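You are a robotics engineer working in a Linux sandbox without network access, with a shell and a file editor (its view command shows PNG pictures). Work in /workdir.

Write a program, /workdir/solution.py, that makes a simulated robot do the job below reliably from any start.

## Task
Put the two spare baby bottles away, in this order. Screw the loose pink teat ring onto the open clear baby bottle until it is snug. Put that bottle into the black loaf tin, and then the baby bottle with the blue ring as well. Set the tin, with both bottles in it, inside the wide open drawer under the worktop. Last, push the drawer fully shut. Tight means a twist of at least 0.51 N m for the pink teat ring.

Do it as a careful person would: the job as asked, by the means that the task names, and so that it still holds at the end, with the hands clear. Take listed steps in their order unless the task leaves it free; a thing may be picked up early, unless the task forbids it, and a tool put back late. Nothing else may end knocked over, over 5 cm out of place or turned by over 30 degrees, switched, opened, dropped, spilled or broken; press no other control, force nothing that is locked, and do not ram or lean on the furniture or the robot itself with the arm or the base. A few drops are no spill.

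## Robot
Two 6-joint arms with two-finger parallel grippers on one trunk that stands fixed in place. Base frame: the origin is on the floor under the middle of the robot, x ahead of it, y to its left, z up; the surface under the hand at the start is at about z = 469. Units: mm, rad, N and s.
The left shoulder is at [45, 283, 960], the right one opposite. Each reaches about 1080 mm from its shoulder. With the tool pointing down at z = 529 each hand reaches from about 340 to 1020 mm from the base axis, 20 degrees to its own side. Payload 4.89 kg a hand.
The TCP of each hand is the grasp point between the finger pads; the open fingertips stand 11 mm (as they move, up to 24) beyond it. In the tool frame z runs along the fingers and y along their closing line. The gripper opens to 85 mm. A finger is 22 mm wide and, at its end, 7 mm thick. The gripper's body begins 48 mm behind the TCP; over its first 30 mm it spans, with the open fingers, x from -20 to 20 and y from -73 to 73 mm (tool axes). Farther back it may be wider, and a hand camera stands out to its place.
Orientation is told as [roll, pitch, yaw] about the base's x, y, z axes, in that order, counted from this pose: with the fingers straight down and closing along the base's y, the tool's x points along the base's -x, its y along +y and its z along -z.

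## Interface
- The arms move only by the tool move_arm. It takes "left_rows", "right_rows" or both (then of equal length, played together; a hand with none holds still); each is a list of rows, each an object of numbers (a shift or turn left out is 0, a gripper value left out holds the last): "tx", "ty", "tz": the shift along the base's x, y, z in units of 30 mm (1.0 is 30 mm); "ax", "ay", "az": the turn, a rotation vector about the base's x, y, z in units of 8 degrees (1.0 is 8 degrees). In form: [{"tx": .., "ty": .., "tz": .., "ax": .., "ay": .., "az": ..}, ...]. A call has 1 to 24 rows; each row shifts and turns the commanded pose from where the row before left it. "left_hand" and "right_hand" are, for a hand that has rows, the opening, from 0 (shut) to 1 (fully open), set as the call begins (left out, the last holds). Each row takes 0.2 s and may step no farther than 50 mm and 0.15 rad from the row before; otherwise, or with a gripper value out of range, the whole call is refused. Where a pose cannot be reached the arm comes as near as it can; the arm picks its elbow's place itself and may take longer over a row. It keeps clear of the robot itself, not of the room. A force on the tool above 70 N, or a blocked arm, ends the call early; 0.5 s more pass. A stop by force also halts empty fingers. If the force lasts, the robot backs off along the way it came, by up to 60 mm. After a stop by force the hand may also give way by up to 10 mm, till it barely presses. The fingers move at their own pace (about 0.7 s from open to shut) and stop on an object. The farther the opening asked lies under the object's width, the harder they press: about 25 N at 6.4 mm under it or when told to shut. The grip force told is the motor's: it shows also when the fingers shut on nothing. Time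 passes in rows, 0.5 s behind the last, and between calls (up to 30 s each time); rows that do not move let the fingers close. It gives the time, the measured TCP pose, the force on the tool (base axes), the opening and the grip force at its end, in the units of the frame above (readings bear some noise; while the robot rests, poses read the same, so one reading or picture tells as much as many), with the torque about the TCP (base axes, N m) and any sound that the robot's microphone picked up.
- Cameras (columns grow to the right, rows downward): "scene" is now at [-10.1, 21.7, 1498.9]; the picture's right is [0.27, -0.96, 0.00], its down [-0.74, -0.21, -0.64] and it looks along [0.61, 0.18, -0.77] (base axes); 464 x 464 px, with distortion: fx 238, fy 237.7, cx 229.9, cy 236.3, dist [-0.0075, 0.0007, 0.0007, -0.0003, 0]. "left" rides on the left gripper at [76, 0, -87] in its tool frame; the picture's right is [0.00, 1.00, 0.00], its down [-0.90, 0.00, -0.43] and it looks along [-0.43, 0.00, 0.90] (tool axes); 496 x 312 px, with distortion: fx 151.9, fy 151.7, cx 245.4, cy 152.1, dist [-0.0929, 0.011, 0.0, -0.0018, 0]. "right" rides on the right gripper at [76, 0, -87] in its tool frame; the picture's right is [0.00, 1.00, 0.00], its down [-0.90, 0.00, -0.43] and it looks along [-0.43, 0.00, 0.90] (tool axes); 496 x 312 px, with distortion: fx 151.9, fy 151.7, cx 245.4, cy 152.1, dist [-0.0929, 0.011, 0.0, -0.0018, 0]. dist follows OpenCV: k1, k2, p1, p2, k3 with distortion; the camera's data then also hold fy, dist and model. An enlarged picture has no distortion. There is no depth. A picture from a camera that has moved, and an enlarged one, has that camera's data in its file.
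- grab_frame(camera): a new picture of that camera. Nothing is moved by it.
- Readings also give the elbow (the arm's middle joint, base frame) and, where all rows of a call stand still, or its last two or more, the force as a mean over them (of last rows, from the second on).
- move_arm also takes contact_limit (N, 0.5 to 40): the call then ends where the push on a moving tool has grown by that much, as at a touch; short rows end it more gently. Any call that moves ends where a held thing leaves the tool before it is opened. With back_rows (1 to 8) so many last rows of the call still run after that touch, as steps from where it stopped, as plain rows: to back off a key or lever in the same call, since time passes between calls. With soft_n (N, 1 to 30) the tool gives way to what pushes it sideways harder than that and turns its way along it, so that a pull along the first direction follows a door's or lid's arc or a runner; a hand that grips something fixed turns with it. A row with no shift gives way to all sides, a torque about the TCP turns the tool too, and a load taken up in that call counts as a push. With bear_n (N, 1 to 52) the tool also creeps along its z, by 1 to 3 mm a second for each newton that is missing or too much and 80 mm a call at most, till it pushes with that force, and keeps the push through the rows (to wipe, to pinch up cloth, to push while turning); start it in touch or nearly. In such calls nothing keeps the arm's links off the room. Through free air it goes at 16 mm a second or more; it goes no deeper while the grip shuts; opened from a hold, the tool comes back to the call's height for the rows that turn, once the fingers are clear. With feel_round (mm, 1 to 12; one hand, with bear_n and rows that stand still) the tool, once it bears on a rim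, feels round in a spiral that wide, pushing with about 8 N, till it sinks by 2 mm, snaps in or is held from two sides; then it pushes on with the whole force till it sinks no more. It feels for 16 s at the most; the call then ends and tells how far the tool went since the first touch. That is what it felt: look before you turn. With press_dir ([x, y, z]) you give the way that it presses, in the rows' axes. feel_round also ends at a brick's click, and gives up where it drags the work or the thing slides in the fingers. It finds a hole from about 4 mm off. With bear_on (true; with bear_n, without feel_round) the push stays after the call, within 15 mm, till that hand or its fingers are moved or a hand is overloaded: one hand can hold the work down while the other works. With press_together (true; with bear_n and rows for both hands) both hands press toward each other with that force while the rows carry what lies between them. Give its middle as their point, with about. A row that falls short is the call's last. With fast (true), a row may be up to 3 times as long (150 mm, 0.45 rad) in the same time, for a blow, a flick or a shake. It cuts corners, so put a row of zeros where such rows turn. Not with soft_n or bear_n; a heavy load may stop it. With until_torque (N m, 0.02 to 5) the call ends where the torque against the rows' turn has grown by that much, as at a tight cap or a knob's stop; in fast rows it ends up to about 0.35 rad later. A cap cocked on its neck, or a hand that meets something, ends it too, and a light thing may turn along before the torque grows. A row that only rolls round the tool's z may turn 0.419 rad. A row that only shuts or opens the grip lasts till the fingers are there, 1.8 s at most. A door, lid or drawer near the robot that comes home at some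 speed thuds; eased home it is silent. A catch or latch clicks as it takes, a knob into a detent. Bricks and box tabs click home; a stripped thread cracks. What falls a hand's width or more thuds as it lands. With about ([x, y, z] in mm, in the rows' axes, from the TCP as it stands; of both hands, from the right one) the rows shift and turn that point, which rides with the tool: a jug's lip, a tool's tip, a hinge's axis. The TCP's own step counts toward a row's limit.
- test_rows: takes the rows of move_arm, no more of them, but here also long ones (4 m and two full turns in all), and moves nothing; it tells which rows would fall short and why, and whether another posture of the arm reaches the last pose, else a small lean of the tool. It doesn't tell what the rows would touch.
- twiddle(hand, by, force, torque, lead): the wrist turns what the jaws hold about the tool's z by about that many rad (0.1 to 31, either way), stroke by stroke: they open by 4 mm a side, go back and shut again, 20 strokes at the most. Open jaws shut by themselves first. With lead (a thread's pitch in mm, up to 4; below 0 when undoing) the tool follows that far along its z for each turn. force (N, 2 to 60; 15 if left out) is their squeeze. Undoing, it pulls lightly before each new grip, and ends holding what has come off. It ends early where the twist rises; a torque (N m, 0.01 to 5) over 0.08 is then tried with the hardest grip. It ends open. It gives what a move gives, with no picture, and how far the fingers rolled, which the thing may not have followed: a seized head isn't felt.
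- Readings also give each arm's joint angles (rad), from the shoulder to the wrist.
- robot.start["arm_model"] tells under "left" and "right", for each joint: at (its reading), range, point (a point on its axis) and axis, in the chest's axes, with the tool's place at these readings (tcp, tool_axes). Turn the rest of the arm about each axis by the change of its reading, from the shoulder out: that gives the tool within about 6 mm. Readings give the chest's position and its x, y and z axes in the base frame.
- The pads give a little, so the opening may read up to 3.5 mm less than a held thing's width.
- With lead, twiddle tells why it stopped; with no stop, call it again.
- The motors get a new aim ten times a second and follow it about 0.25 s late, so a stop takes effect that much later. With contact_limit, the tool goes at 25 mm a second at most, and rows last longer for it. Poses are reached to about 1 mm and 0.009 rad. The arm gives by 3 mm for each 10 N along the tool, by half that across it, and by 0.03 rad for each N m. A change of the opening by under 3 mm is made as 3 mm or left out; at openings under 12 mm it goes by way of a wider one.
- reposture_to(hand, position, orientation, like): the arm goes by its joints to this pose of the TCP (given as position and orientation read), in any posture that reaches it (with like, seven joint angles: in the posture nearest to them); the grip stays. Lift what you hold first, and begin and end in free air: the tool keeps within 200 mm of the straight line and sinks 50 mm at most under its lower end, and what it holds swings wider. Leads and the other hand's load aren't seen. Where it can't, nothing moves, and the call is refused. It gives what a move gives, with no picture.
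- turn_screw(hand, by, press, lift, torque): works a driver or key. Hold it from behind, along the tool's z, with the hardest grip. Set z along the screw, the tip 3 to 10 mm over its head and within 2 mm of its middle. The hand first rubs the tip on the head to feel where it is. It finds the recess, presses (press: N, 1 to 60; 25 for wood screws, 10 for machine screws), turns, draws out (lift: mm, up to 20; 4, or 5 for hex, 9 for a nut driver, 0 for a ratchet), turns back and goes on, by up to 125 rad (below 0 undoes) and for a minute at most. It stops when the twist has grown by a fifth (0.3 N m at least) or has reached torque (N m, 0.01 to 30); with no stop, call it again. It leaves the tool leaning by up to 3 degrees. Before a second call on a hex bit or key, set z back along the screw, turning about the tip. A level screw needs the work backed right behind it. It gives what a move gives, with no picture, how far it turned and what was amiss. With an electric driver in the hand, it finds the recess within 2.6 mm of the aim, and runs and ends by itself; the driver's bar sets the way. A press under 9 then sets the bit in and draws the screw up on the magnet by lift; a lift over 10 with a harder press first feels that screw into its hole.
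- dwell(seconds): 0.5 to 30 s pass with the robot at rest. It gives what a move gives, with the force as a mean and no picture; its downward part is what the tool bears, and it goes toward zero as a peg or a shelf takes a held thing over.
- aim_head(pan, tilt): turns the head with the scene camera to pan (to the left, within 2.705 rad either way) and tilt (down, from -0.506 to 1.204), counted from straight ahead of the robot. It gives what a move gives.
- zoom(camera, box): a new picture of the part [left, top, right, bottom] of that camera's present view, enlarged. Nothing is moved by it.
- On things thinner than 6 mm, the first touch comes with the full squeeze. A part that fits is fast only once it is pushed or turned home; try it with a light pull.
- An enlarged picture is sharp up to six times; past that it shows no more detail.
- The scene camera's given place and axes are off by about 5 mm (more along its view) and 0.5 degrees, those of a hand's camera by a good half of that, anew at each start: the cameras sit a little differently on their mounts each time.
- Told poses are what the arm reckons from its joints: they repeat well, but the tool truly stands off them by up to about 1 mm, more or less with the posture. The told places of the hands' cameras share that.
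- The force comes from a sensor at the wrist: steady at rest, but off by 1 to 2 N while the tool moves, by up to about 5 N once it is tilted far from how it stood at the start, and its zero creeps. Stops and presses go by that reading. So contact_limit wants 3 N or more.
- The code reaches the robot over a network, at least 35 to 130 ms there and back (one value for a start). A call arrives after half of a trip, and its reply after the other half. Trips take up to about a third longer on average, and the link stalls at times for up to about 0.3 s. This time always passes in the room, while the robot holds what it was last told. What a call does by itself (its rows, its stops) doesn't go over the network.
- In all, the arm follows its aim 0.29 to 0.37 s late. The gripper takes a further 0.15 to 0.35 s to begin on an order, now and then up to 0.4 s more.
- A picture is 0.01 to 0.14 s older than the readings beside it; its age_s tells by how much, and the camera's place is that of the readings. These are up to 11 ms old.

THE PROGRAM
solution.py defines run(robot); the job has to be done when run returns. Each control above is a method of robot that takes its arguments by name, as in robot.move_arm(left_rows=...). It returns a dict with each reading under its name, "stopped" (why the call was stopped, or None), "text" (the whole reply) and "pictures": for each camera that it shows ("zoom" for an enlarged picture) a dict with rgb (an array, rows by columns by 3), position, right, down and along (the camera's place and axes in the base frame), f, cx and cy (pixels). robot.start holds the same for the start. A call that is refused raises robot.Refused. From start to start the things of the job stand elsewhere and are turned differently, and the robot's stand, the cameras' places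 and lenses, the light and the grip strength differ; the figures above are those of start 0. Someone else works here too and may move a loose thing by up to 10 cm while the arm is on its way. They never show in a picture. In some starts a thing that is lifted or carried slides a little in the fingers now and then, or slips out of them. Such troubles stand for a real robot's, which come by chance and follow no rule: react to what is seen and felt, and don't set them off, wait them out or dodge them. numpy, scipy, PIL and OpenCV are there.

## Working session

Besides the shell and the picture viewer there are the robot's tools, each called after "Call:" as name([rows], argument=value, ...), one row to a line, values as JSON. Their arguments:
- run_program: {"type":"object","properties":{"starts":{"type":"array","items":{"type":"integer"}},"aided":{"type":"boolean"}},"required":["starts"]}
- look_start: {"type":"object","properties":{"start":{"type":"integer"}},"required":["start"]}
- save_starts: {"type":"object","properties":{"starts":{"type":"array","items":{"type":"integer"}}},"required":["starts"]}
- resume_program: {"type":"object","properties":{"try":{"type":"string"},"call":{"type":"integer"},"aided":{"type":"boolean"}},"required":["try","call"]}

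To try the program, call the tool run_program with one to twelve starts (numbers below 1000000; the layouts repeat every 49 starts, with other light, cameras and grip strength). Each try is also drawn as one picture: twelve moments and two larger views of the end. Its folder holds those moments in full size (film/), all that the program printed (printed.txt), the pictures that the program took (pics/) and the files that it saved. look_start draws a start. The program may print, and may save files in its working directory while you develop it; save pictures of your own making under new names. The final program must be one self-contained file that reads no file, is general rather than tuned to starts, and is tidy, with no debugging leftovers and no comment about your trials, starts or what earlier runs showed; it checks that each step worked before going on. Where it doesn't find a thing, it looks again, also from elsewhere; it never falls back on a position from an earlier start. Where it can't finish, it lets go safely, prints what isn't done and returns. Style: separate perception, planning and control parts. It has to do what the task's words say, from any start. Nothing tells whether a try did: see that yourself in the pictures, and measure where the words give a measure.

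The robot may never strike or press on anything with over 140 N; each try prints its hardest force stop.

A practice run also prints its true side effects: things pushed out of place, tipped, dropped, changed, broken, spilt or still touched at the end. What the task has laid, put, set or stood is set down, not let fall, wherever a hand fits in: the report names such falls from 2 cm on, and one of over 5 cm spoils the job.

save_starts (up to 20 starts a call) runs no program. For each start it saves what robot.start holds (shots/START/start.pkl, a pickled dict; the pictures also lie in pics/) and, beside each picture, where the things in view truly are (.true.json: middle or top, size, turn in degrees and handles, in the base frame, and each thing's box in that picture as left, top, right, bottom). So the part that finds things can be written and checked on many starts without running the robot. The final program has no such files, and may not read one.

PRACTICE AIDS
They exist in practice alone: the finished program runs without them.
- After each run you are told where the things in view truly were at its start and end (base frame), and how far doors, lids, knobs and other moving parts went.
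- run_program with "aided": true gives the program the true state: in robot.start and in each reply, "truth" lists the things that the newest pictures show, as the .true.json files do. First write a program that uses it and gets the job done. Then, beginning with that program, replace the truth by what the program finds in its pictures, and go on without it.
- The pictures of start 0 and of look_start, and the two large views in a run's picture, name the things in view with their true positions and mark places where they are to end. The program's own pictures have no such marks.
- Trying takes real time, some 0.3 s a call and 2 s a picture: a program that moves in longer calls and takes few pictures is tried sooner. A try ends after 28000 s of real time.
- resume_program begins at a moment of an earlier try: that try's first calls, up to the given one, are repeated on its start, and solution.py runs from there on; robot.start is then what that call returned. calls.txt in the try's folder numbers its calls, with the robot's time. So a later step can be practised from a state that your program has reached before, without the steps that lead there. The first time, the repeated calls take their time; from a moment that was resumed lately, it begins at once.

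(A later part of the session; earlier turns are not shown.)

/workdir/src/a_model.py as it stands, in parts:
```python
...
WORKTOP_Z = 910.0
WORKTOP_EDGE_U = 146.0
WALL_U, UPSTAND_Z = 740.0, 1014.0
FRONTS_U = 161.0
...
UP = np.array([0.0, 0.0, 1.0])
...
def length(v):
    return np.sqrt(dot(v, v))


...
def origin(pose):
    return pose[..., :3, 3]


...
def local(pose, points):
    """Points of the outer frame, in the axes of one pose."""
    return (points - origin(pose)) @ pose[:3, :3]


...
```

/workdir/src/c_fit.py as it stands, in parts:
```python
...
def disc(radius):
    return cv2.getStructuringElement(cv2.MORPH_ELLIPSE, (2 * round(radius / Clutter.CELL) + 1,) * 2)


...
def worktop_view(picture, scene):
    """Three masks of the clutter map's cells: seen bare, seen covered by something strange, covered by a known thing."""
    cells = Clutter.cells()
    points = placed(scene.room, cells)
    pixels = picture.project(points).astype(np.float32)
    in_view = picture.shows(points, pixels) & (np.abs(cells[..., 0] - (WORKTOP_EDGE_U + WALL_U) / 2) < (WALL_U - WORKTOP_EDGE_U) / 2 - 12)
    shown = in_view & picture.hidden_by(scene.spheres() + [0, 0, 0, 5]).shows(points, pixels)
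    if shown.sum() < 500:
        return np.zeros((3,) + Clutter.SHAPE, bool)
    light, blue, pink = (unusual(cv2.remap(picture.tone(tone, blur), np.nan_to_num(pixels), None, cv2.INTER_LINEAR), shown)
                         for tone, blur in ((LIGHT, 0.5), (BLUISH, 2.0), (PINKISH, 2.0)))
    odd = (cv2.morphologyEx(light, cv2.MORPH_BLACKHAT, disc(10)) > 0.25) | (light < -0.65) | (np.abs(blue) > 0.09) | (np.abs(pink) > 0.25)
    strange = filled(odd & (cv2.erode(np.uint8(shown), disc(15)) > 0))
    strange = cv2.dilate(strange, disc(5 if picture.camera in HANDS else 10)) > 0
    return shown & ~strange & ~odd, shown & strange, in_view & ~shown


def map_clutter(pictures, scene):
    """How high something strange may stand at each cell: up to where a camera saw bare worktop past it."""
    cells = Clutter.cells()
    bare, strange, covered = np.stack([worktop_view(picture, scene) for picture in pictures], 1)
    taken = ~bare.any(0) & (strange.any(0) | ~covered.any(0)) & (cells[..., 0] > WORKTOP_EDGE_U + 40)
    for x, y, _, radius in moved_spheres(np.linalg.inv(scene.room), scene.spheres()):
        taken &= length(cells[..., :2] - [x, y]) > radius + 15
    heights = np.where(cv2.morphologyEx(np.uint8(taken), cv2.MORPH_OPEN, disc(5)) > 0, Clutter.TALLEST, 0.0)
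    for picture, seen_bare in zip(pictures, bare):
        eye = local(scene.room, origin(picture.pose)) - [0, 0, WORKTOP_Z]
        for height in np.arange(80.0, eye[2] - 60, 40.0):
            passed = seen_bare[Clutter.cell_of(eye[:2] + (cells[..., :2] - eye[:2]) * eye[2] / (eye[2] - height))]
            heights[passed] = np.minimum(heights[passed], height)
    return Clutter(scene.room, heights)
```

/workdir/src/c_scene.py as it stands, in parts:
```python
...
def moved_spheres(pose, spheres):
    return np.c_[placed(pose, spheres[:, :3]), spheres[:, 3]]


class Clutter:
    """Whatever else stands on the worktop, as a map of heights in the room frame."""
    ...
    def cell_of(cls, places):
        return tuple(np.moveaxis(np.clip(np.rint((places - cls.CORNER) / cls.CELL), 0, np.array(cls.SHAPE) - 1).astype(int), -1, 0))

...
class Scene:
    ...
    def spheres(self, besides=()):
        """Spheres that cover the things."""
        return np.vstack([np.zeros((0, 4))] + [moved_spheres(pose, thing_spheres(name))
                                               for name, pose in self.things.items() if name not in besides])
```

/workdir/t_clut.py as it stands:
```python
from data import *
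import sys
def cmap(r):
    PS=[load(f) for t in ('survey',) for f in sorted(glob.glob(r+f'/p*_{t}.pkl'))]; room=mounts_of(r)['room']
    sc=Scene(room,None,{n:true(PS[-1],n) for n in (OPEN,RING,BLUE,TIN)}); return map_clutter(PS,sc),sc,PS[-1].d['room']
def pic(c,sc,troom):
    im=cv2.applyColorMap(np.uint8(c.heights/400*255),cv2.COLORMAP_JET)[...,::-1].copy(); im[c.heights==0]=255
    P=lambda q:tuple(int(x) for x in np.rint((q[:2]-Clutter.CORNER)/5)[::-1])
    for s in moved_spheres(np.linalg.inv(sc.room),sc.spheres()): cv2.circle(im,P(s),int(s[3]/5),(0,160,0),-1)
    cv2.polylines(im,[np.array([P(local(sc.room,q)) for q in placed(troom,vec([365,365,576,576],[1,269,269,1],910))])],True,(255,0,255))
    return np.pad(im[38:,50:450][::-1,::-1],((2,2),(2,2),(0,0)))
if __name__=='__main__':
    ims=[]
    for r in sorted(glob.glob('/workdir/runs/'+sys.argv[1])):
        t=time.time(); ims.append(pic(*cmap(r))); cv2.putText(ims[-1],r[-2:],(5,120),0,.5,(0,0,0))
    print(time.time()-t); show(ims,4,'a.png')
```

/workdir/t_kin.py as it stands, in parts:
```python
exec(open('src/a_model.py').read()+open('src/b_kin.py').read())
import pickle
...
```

```bash
cd /workdir && python3 - <<'E'
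s=open('src/c_fit.py').read()
s=s.replace("disc(10)) > 0.25) | (light < -0.65) | (np.abs(blue) > 0.09)","disc(10)) > 0.14) | (light < -0.65) | (np.abs(blue) > 0.06)")
j=s.index('def map_clutter')
s=s[:j]+'''def map_clutter(pictures, scene):
    """How high something strange may stand at each cell: up to where a camera saw bare worktop past it."""
    cells = Clutter.cells()[..., :2]
    bare, strange, covered = np.stack([worktop_view(picture, scene) for picture in pictures], 1)
    eyes = [local(scene.room, origin(picture.pose)) - WORKTOP_Z * UP for picture in pictures]

    def free_at(height):
        return np.any([seen[Clutter.cell_of(eye[:2] + (cells - eye[:2]) * eye[2] / (eye[2] - height))] & (eye[2] > height + 60)
                       for eye, seen in zip(eyes, bare)], 0)

    standing = np.uint8(~bare.any(0) & (strange.any(0) | ~covered.any(0)) & (np.abs(cells[..., 0] - WORKTOP_MIDDLE_U) < 260))
    standing = cv2.morphologyEx(standing, cv2.MORPH_OPEN, disc(10))
    taken = (standing > 0) | ((cv2.dilate(standing, disc(25)) > 0) & ~free_at(50.0))
    for x, y, _, radius in moved_spheres(np.linalg.inv(scene.room), scene.spheres()):
        taken &= length(cells - [x, y]) > radius + 15
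    heights = np.where(taken, Clutter.TALLEST, 0.0)
    for height in np.arange(Clutter.TALLEST - 40, 90, -30):
        heights[taken & (cv2.erode(np.uint8(free_at(height)), disc(5)) > 0)] = height
    return Clutter(scene.room, heights)


'''
s=s.replace("(np.abs(cells[..., 0] - (WORKTOP_EDGE_U + WALL_U) / 2) < (WALL_U - WORKTOP_EDGE_U) / 2 - 12)","(np.abs(cells[..., 0] - WORKTOP_MIDDLE_U) < 285)")
open('src/c_fit.py','w').write(s)
s=open('src/a_model.py').read()
s=s.replace("WORKTOP_EDGE_U = 146.0\n","WORKTOP_EDGE_U, WORKTOP_MIDDLE_U = 146.0, 443.0\n")
open('src/a_model.py','w').write(s)
E
OMP_NUM_THREADS=1 python3 t_clut.py '01[56]_*'
```

```text
0.5001349449157715
```

View /workdir/view/a.png

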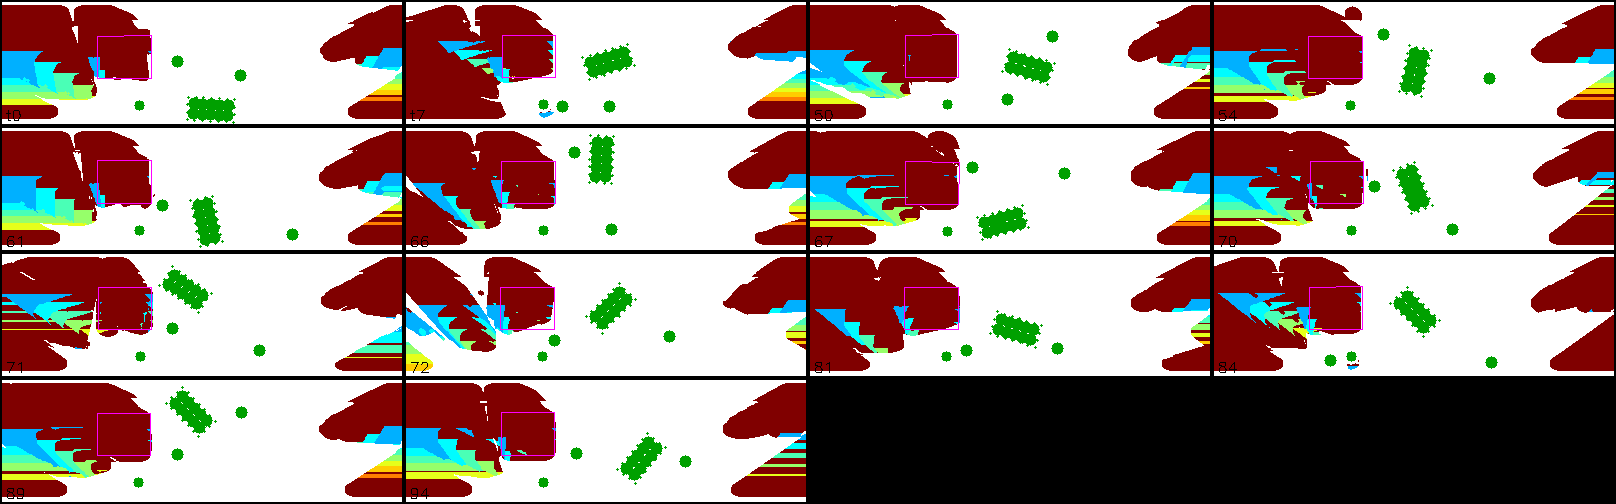

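```bash
cd /workdir && python3 - <<'E'
s=open('src/c_fit.py').read()
s=s.replace("return shown & ~strange & ~odd, shown & strange, in_view & ~shown","return shown & ~strange & ~odd, shown & strange, cv2.dilate(np.uint8(in_view & ~shown), disc(15)) > 0")
open('src/c_fit.py','w').write(s)
E
sed -i "s/for t in ('survey',)/for t in ('first','head','survey')/" t_clut.py
OMP_NUM_THREADS=1 python3 t_clut.py '01[56]_*'
```

```text
0.8815853595733643
```

View /workdir/view/a.png

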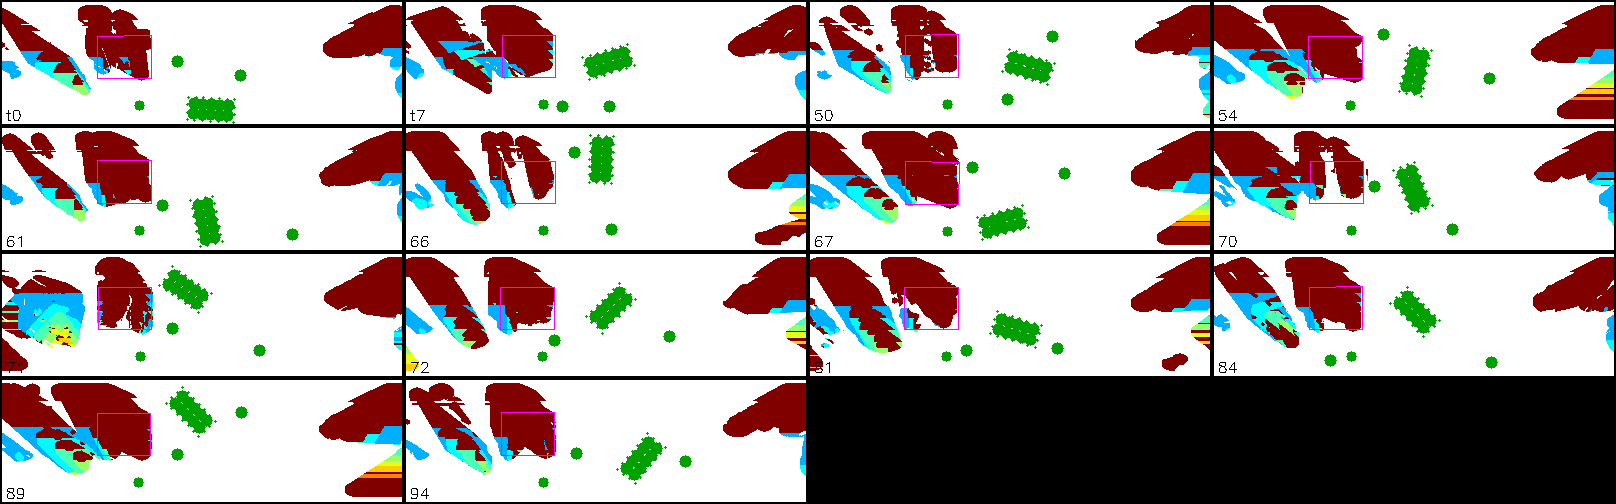

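```bash
cd /workdir && python3 - <<'E'
s=open('src/c_fit.py').read()
s=s.replace('''def map_clutter(pictures, scene):
    """How high something strange may stand at each cell: up to where a camera saw bare worktop past it."""
    cells = Clutter.cells()[..., :2]
    bare, strange, covered = np.stack([worktop_view(picture, scene) for picture in pictures], 1)
    eyes = [local(scene.room, origin(picture.pose)) - WORKTOP_Z * UP for picture in pictures]
''','''def map_clutter(close, distant, scene):
    """How high something strange may stand at each cell: up to where a camera saw bare worktop past it.

    Distant pictures blur thin things away, so they cannot overrule the close ones.
    """
    cells = Clutter.cells()[..., :2]
    bare, strange, covered = np.stack([worktop_view(picture, scene) for picture in close + distant], 1)
    bare[len(close):] &= ~strange[:len(close)].any(0)
    eyes = [local(scene.room, origin(picture.pose)) - WORKTOP_Z * UP for picture in close + distant]
''')
s=s.replace('''    standing = np.uint8(~bare.any(0) & (strange.any(0) | ~covered.any(0)) & (np.abs(cells[..., 0] - WORKTOP_MIDDLE_U) < 260))
    standing = cv2.morphologyEx(standing, cv2.MORPH_OPEN, disc(10))
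''','''    unseen = ~covered.any(0) & (cells[..., 0] > WORKTOP_EDGE_U + 150)
    standing = cv2.morphologyEx(np.uint8(~bare.any(0) & (strange.any(0) | unseen)), cv2.MORPH_OPEN, disc(10))
''')
open('src/c_fit.py','w').write(s)
s=open('t_clut.py').read()
s=s.replace("map_clutter(PS,sc)","(map_clutter(PS[4:],PS[:4],sc) if len(sys.argv)<3 else map_clutter(PS[4:5],PS[:4],sc))")
open('t_clut.py','w').write(s)
E
OMP_NUM_THREADS=1 python3 t_clut.py '01[56]_*' 1; cp view/a.png view/b.png; OMP_NUM_THREADS=1 python3 t_clut.py '01[56]_*'; python3 -c "
import cv2,numpy as np
cv2.imwrite('/workdir/view/a.png',np.vstack([cv2.imread('/workdir/view/a.png'),cv2.imread('/workdir/view/b.png')]))"; cat fake.py fakeall.sh
```

```text
0.610198974609375
0.8048255443572998
"""Kinematic stand-in for the robot, for testing the job logic. fake.py JIT starts..."""
import sys,time,json,pickle,io,contextlib
exec(''.join(open(f'src/{f}.py').read() for f in ('a_model','b_kin','c_scene','c_camera','d_plan','e_ctrl','f_job')))
def true_clutter(room):
    c=Clutter.cells(); u,v=c[...,0],c[...,1]
    return Clutter(room,((u>365)&(v>5)&(v<275))|((u>285)&(v>325))|((u>455)&(v<-850)))
def layout(s):
    T={}
    for c in ('scene','left','right'):
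        for t in json.load(open(f'shots/{s}/pics/000_{c}.true.json'))['things']: T[t['name']]=t
    d=T['wide middle drawer inside']; room=frame(np.array(d['top'])*[1,1,0],math.radians(d['yaw']+90))
    f=lambda n,k=0: frame(np.r_[T[n]['centre'][:2],910.],k*math.radians(T[n]['yaw']))
    return room,{OPEN:f('pink baby bottle'),BLUE:f('chilled milk bottle'),TIN:f('loaf tin',1),RING:frame(origin(room@frame(vec(230,60,910))))}
class Robot:
    class Refused(Exception): pass
    def __init__(s,n,jit):
        s.start=pickle.load(open(f'shots/{n}/start.pkl','rb')); s.r=dict(s.start); s.room,s.T=layout(n); s.b=Body(s)
        s.P={h:s.b.pose(h) for h in HANDS}; s.op={h:85. for h in HANDS}; s.held={}; s.t=0; s.calls=0; s.log=[]; s.pushed=0
        s.rng=np.random.default_rng(jit*100+n); s.victim=[OPEN,RING,BLUE,TIN][s.rng.integers(4)] if jit else None
    def reply(s,stopped=None,text=''):
        for h in HANDS:
            q=s.b.arms[h].solve(s.P[h])
            s.r.update({h+'_position':origin(s.P[h]).copy(),h+'_orientation':Rotation.from_matrix(s.P[h][:3,:3]@TOOL_AT_ZERO).as_euler('xyz'),h+'_joint angles':np.insert(q,2,0),h+'_opening':s.op[h],h+'_finger_force':25. if h in s.held else 0})
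        s.calls+=1; s.t+=.6; s.r.update(stopped=stopped,text=text,clock=round(s.t)); return dict(s.r)
    def over(s,p): return (np.abs(local(s.T[TIN],origin(p))[:2])<TIN_HALF).all()
    def floor(s,n):
        p=s.T[n]
        if n==RING and length((origin(p)-origin(s.T[OPEN]))[:2])<5: return 1014
        if n!=TIN and s.over(p): return s.T[TIN][2,3]+4
        return 910 if local(s.room,origin(p))[0]>146 else 469
    def jaws(s,h,g):
        if g>0: s.op[h]=85*g; s.held.pop(h,None); return
        s.op[h]=0
        for n,p in s.T.items():
            l=local(p,origin(s.P[h]))
            if (n==TIN and abs(l[2]-64)<12 and (np.abs(l[:2])<np.array(TIN_HALF)+5).all()) or (n!=TIN and length(l[:2])<14 and 0<l[2]<(40 if n==RING else 130)):
                s.op[h]=58. if n!=TIN and n!=RING and l[2]<90 else JAWS[n][1]; s.held[h]=n
    def move_arm(s,**a):
        h='left' if 'left_rows' in a else 'right'; rows=a[h+'_rows']; assert len(rows)<=24
        if h+'_hand' in a: s.jaws(h,a[h+'_hand'])
        for r in rows:
            d=30*np.array([r.get(k,0) for k in('tx','ty','tz')]); w=ROW_TURN*np.array([r.get(k,0) for k in('ax','ay','az')])
            assert length(d)<=50 and (length(w)<=.15 or (length(w)<=.419 and abs(unit(w)@s.P[h][:3,2])>.999)),(d,w)
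            P=shifted(s.P[h],d); P[:3,:3]=Rotation.from_rotvec(w).as_matrix()@P[:3,:3]; s.t+=.2
            q=s.b.arms[h].solve(P)
            if np.isnan(q).any(): s.log.append('!UNREACH'); return s.reply()
            M=P@np.linalg.inv(s.P[h]); s.P[h]=P
            if h in s.held:
                n=s.held[h]
                for k in [n]+[k for k in (PINK,BLUE) if n==TIN and k in s.T and s.over(s.T[k])]: s.T[k]=M@s.T[k]
                if 'contact_limit' in a and s.T[n][2,3]<=s.floor(n): return s.reply('as much as was asked')
            elif s.op[h]==0 and P[2,3]<760:
                tip=local(s.room,placed(P,vec(*combinations((-11,11),(-7,7)),24)))[:,0].max(); s.pushed=max(s.pushed,tip-PANEL_OUT_U)
                if s.pushed>=420 and 'contact_limit' in a: return s.reply('as much as was asked')
            if s.victim in s.T and s.victim not in s.held.values() and length(origin(P)-origin(s.T[s.victim]))<300 and s.t>20: s.disturb()
        return s.reply()
    def disturb(s):
        n=s.victim; s.victim=None; P=Planner(Scene(s.room,true_clutter(s.room),s.T),s.b)
        for _ in range(100):
            a=s.rng.uniform(0,6.3); c=shifted(s.T[n],vec(np.cos(a),np.sin(a),0)*s.rng.uniform(60,100))
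            if P.room_for(n,c[None])[0]>28 and min(length(origin(c)-a.base) for a in s.b.arms.values())<1060: s.T[n]=c; s.log.append('J:'+n); return
    def twiddle(s,hand,**a):
        s.T[PINK]=s.T.pop(OPEN); del s.T[RING]; s.held.pop(hand); s.held={h:PINK for h in s.held}; s.op[hand]=85.; s.t+=60
        return s.reply(text='rose to the torque')
@dataclass
class Sighting:
    foot: np.ndarray
class Eyes:
    def __init__(s,body): s.w=body.robot; s.scene=Scene(s.w.room,true_clutter(s.w.room))
    def update(s,n): s.scene.things[n]=s.w.T[n].copy()
    def survey(s,handler,missing):
        s.watch()
        for n in missing(): s.update(n)
    def watch(s,besides=()):
        for n in list(s.scene.things):
            if n not in besides and n in s.w.T: s.update(n)
    def inspect(s,n,h): s.update(n)
    def sight(s,n,h): return Sighting(origin(s.w.T[n]).copy())
    def calibrate(s,*a): pass
_take=Handler.take
def take(self,hand,name,grip,space_now,*a):
    self.body.robot.log.append(f"{name.split()[0][0]}{name.split()[1][0]}:{hand[0]}p{math.degrees(math.asin(min(1,-grip[2,2]))):.0f}r{space_now().approaches(grip[None])[1][0]:.0f}"); _take(self,hand,name,grip,space_now,*a)
Handler.take=take
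def sim(n,jit=0):
    R=Robot(n,jit); o=io.StringIO(); J=Job(R)
    with contextlib.redirect_stdout(o): J.run()
    return R,J,' '.join(R.log)+' | '+' / '.join(l for l in o.getvalue().split('\n') if l.startswith(('Set','Not','Done','The')))
if __name__=='__main__':
    for n in map(int,sys.argv[2:]):
        t=time.time(); R,J,o=sim(n,int(sys.argv[1])); print(n,f'{time.time()-t:.0f}s T{R.t:.0f} c{R.calls}',o,flush=True)
#!/bin/bash
# fakeall.sh JIT starts...
J=$1; shift; A=(); B=(); i=0
for s in "$@"; do if (( i++ % 2 )); then B+=($s); else A+=($s); fi; done
export OMP_NUM_THREADS=1 OPENBLAS_NUM_THREADS=1
python3 fake.py $J ${A[@]} > /tmp/p0.txt 2>&1 & python3 fake.py $J ${B[@]} > /tmp/p1.txt 2>&1; wait
cat /tmp/p0.txt /tmp/p1.txt | sort -n | cut -c1-300
```

View /workdir/view/a.png

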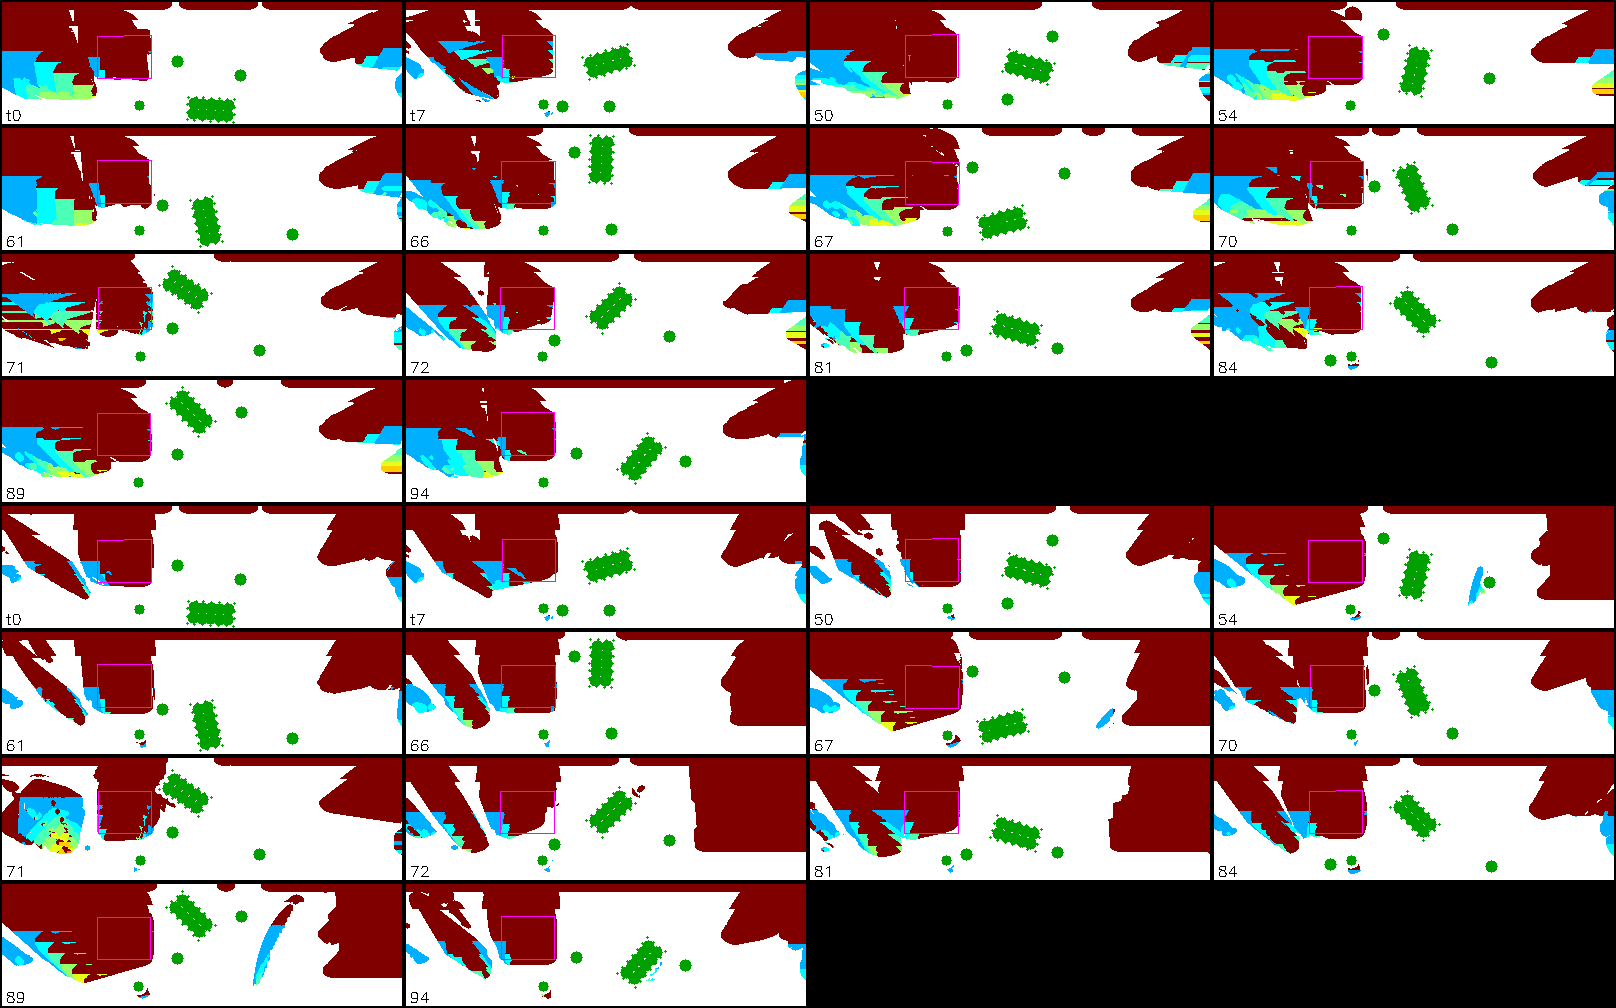

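```bash
cd /workdir && python3 - <<'E'
s=open('src/c_fit.py').read()
s=s.replace('''    unseen = ~covered.any(0) & (cells[..., 0] > WORKTOP_EDGE_U + 150)
    standing = cv2.morphologyEx(np.uint8(~bare.any(0) & (strange.any(0) | unseen)), cv2.MORPH_OPEN, disc(10))
    taken = (standing > 0) | ((cv2.dilate(standing, disc(25)) > 0) & ~free_at(50.0))
    for x, y, _, radius in moved_spheres(np.linalg.inv(scene.room), scene.spheres()):
        taken &= length(cells - [x, y]) > radius + 15
''','''    apart = np.ones(Clutter.SHAPE, bool)
    for x, y, _, radius in moved_spheres(np.linalg.inv(scene.room), scene.spheres()):
        apart &= length(cells - [x, y]) > radius + 15
    unseen = ~covered.any(0) & (cells[..., 0] > WORKTOP_EDGE_U + 150) & (cells[..., 0] < WALL_U - 20)
    standing = cv2.morphologyEx(np.uint8(apart & ~bare.any(0) & (strange.any(0) | unseen)), cv2.MORPH_OPEN, disc(15))
    taken = (standing > 0) | (apart & (cv2.dilate(standing, disc(25)) > 0) & ~free_at(50.0))
''')
open('src/c_fit.py','w').write(s)
E
OMP_NUM_THREADS=1 python3 t_clut.py '01[56]_*'; cat t_glob.py t_neck.py t_held.py
```

```text
0.7923049926757812
from data import *
import sys
def places(room,name,known):
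    st=12. if name==TIN else 7.
    u,v=combinations(np.arange(170,715,st),np.arange(-850,350,st)); P=placed(room,vec(u,v,0))[:,:2]
    for k in known: P=P[length(P-origin(k)[:2])>45]
    if name==TIN:
        i,y=combinations(np.arange(len(P)),np.radians(np.arange(0,180,9.))); P=np.c_[P[i],y]
    return P
if __name__=="__main__":
 for r in sorted(glob.glob('/workdir/runs/01[56]_*'))[int(sys.argv[1])::2]:
    PS=[load(f) for f in sorted(glob.glob(r+'/p*_survey.pkl'))]; room=mounts_of(r)['room']; known=[]; out=r[-8:]
    for name in (TIN,BLUE,RING,OPEN,PINK):
        t=time.time(); m=locate(name,PS,places(room,name,known if name==OPEN else []),910.); T=true(PS[-1],name); known.append(m.pose)
        e=length(origin(m.pose)-origin(T))
        s1=locate(name,PS[:1],places(room,name,[])[length(places(room,name,[])[:,:2]-origin(T)[:2])<100],910.)
        out+=f" | {name[:6]} e{e:.0f} q{m.quality:.2f} s{m.seen:.1f} {time.time()-t:.0f}s [{length(origin(s1.pose)-origin(T)):.0f} {s1.quality:.2f} {s1.seen:.1f}]"
    print(out,flush=True)
from data import *
PS=[(p,true(p,OPEN)) for p in map(load,files('sight'))]
def run(label,mk,pen=.004):
    E=[];S=[];B=[]
    for (a,T),(b,_) in zip(PS[::2],PS[1::2]):
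        def sc(reach,sp):
            def f(v):
                tot=0
                for p in (a,b):
                    side=unit(p.pose[:3,0]*[1,1,0]); bias=v[:,2:3]*side+v[:,3:4]*np.cross(UP,side) if v.shape[1]>2 else 0
                    tot=tot+evidence(p,mk(vec(v[:,0],v[:,1],910)+bias,origin(p.pose),sp),reach*5)[0]/2
                return tot-pen*(v[:,2:]**2).sum(1)
            return f
        dx,dy=combinations(np.arange(-12,12.1,1),np.arange(-12,12.1,1)); tr=np.c_[dx,dy]+origin(T)[:2]+[3.1,-2.3]
        V=np.array([refine(sc(1.,2.5),np.r_[v,0,0],(1.2,1.2,1.2,1.2),5,200) for v in peaks(sc(1.6,3),tr,(3,3),3)])
        v=refine(sc(.7,1.5),V[np.argmax(sc(.7,1.5)(V))],(.4,)*4,4,120)
        E.append(v[:2]-origin(T)[:2]); S.append(sc(.7,1.5)(v[None])[0]); B.append(v[2:])
    E=np.array(E)
    print(label,'pair',length(E).round(1),'bias',length(np.array(B)).round(1),'score',np.min(S).round(2),np.mean(S).round(2),flush=True)
P1=np.array([(28.7,70),(28.7,86),(22.5,101),(22.5,112)]); P2=np.array([(29,70),(29,88),(22.5,103),(22.5,112)])
run('line',lambda f,e,s:[Edge(circle(f,e,22,112,s),LIGHT,BRIGHT_LINE,.05)])
for P in (P1,P2): run('line+sil2',lambda f,e,s:[Edge(circle(f,e,22,112,s),LIGHT,BRIGHT_LINE,.05,2),Edge(round_outline(f,e,P,s),MILKY,STEP,.06,1,True)])
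PB=np.array([(26.2,0),(28.7,5),(28.7,86),(22.5,101),(22.5,112)])
run('full',lambda f,e,s:[Edge(circle(f,e,22,112,s),LIGHT,BRIGHT_LINE,.05,2),Edge(round_outline(f,e,PB,s),MILKY,STEP,.06,1,True)])
from data import *
for f in files('held_pinkring'):
    p=load(f).hidden_by(np.zeros((0,4))); T=p.d['things'][RING]; eye=origin(p.pose); k=p.scale_at(origin(T)+10*UP); t=p.d['truth']['pink teat ring']
    sc=lambda reach,sp: lambda v: evidence(p,edges_of(RING,frame(v),eye,sp),reach*k)[0]
    v=refine(sc(1.,2),refine(sc(3,4),origin(T),(3,3,5),6,250),(1,1,1),5,200); tool=ARMS[p.camera].pose(p.robot[p.camera][0])
    print(f[14:28],local(tool,v).round(1),local(tool,np.r_[t['centre'][:2],t['foot_top_z'][0]]).round(1),t['tilt'],sc(1,2)(v[None]).round(2))
```

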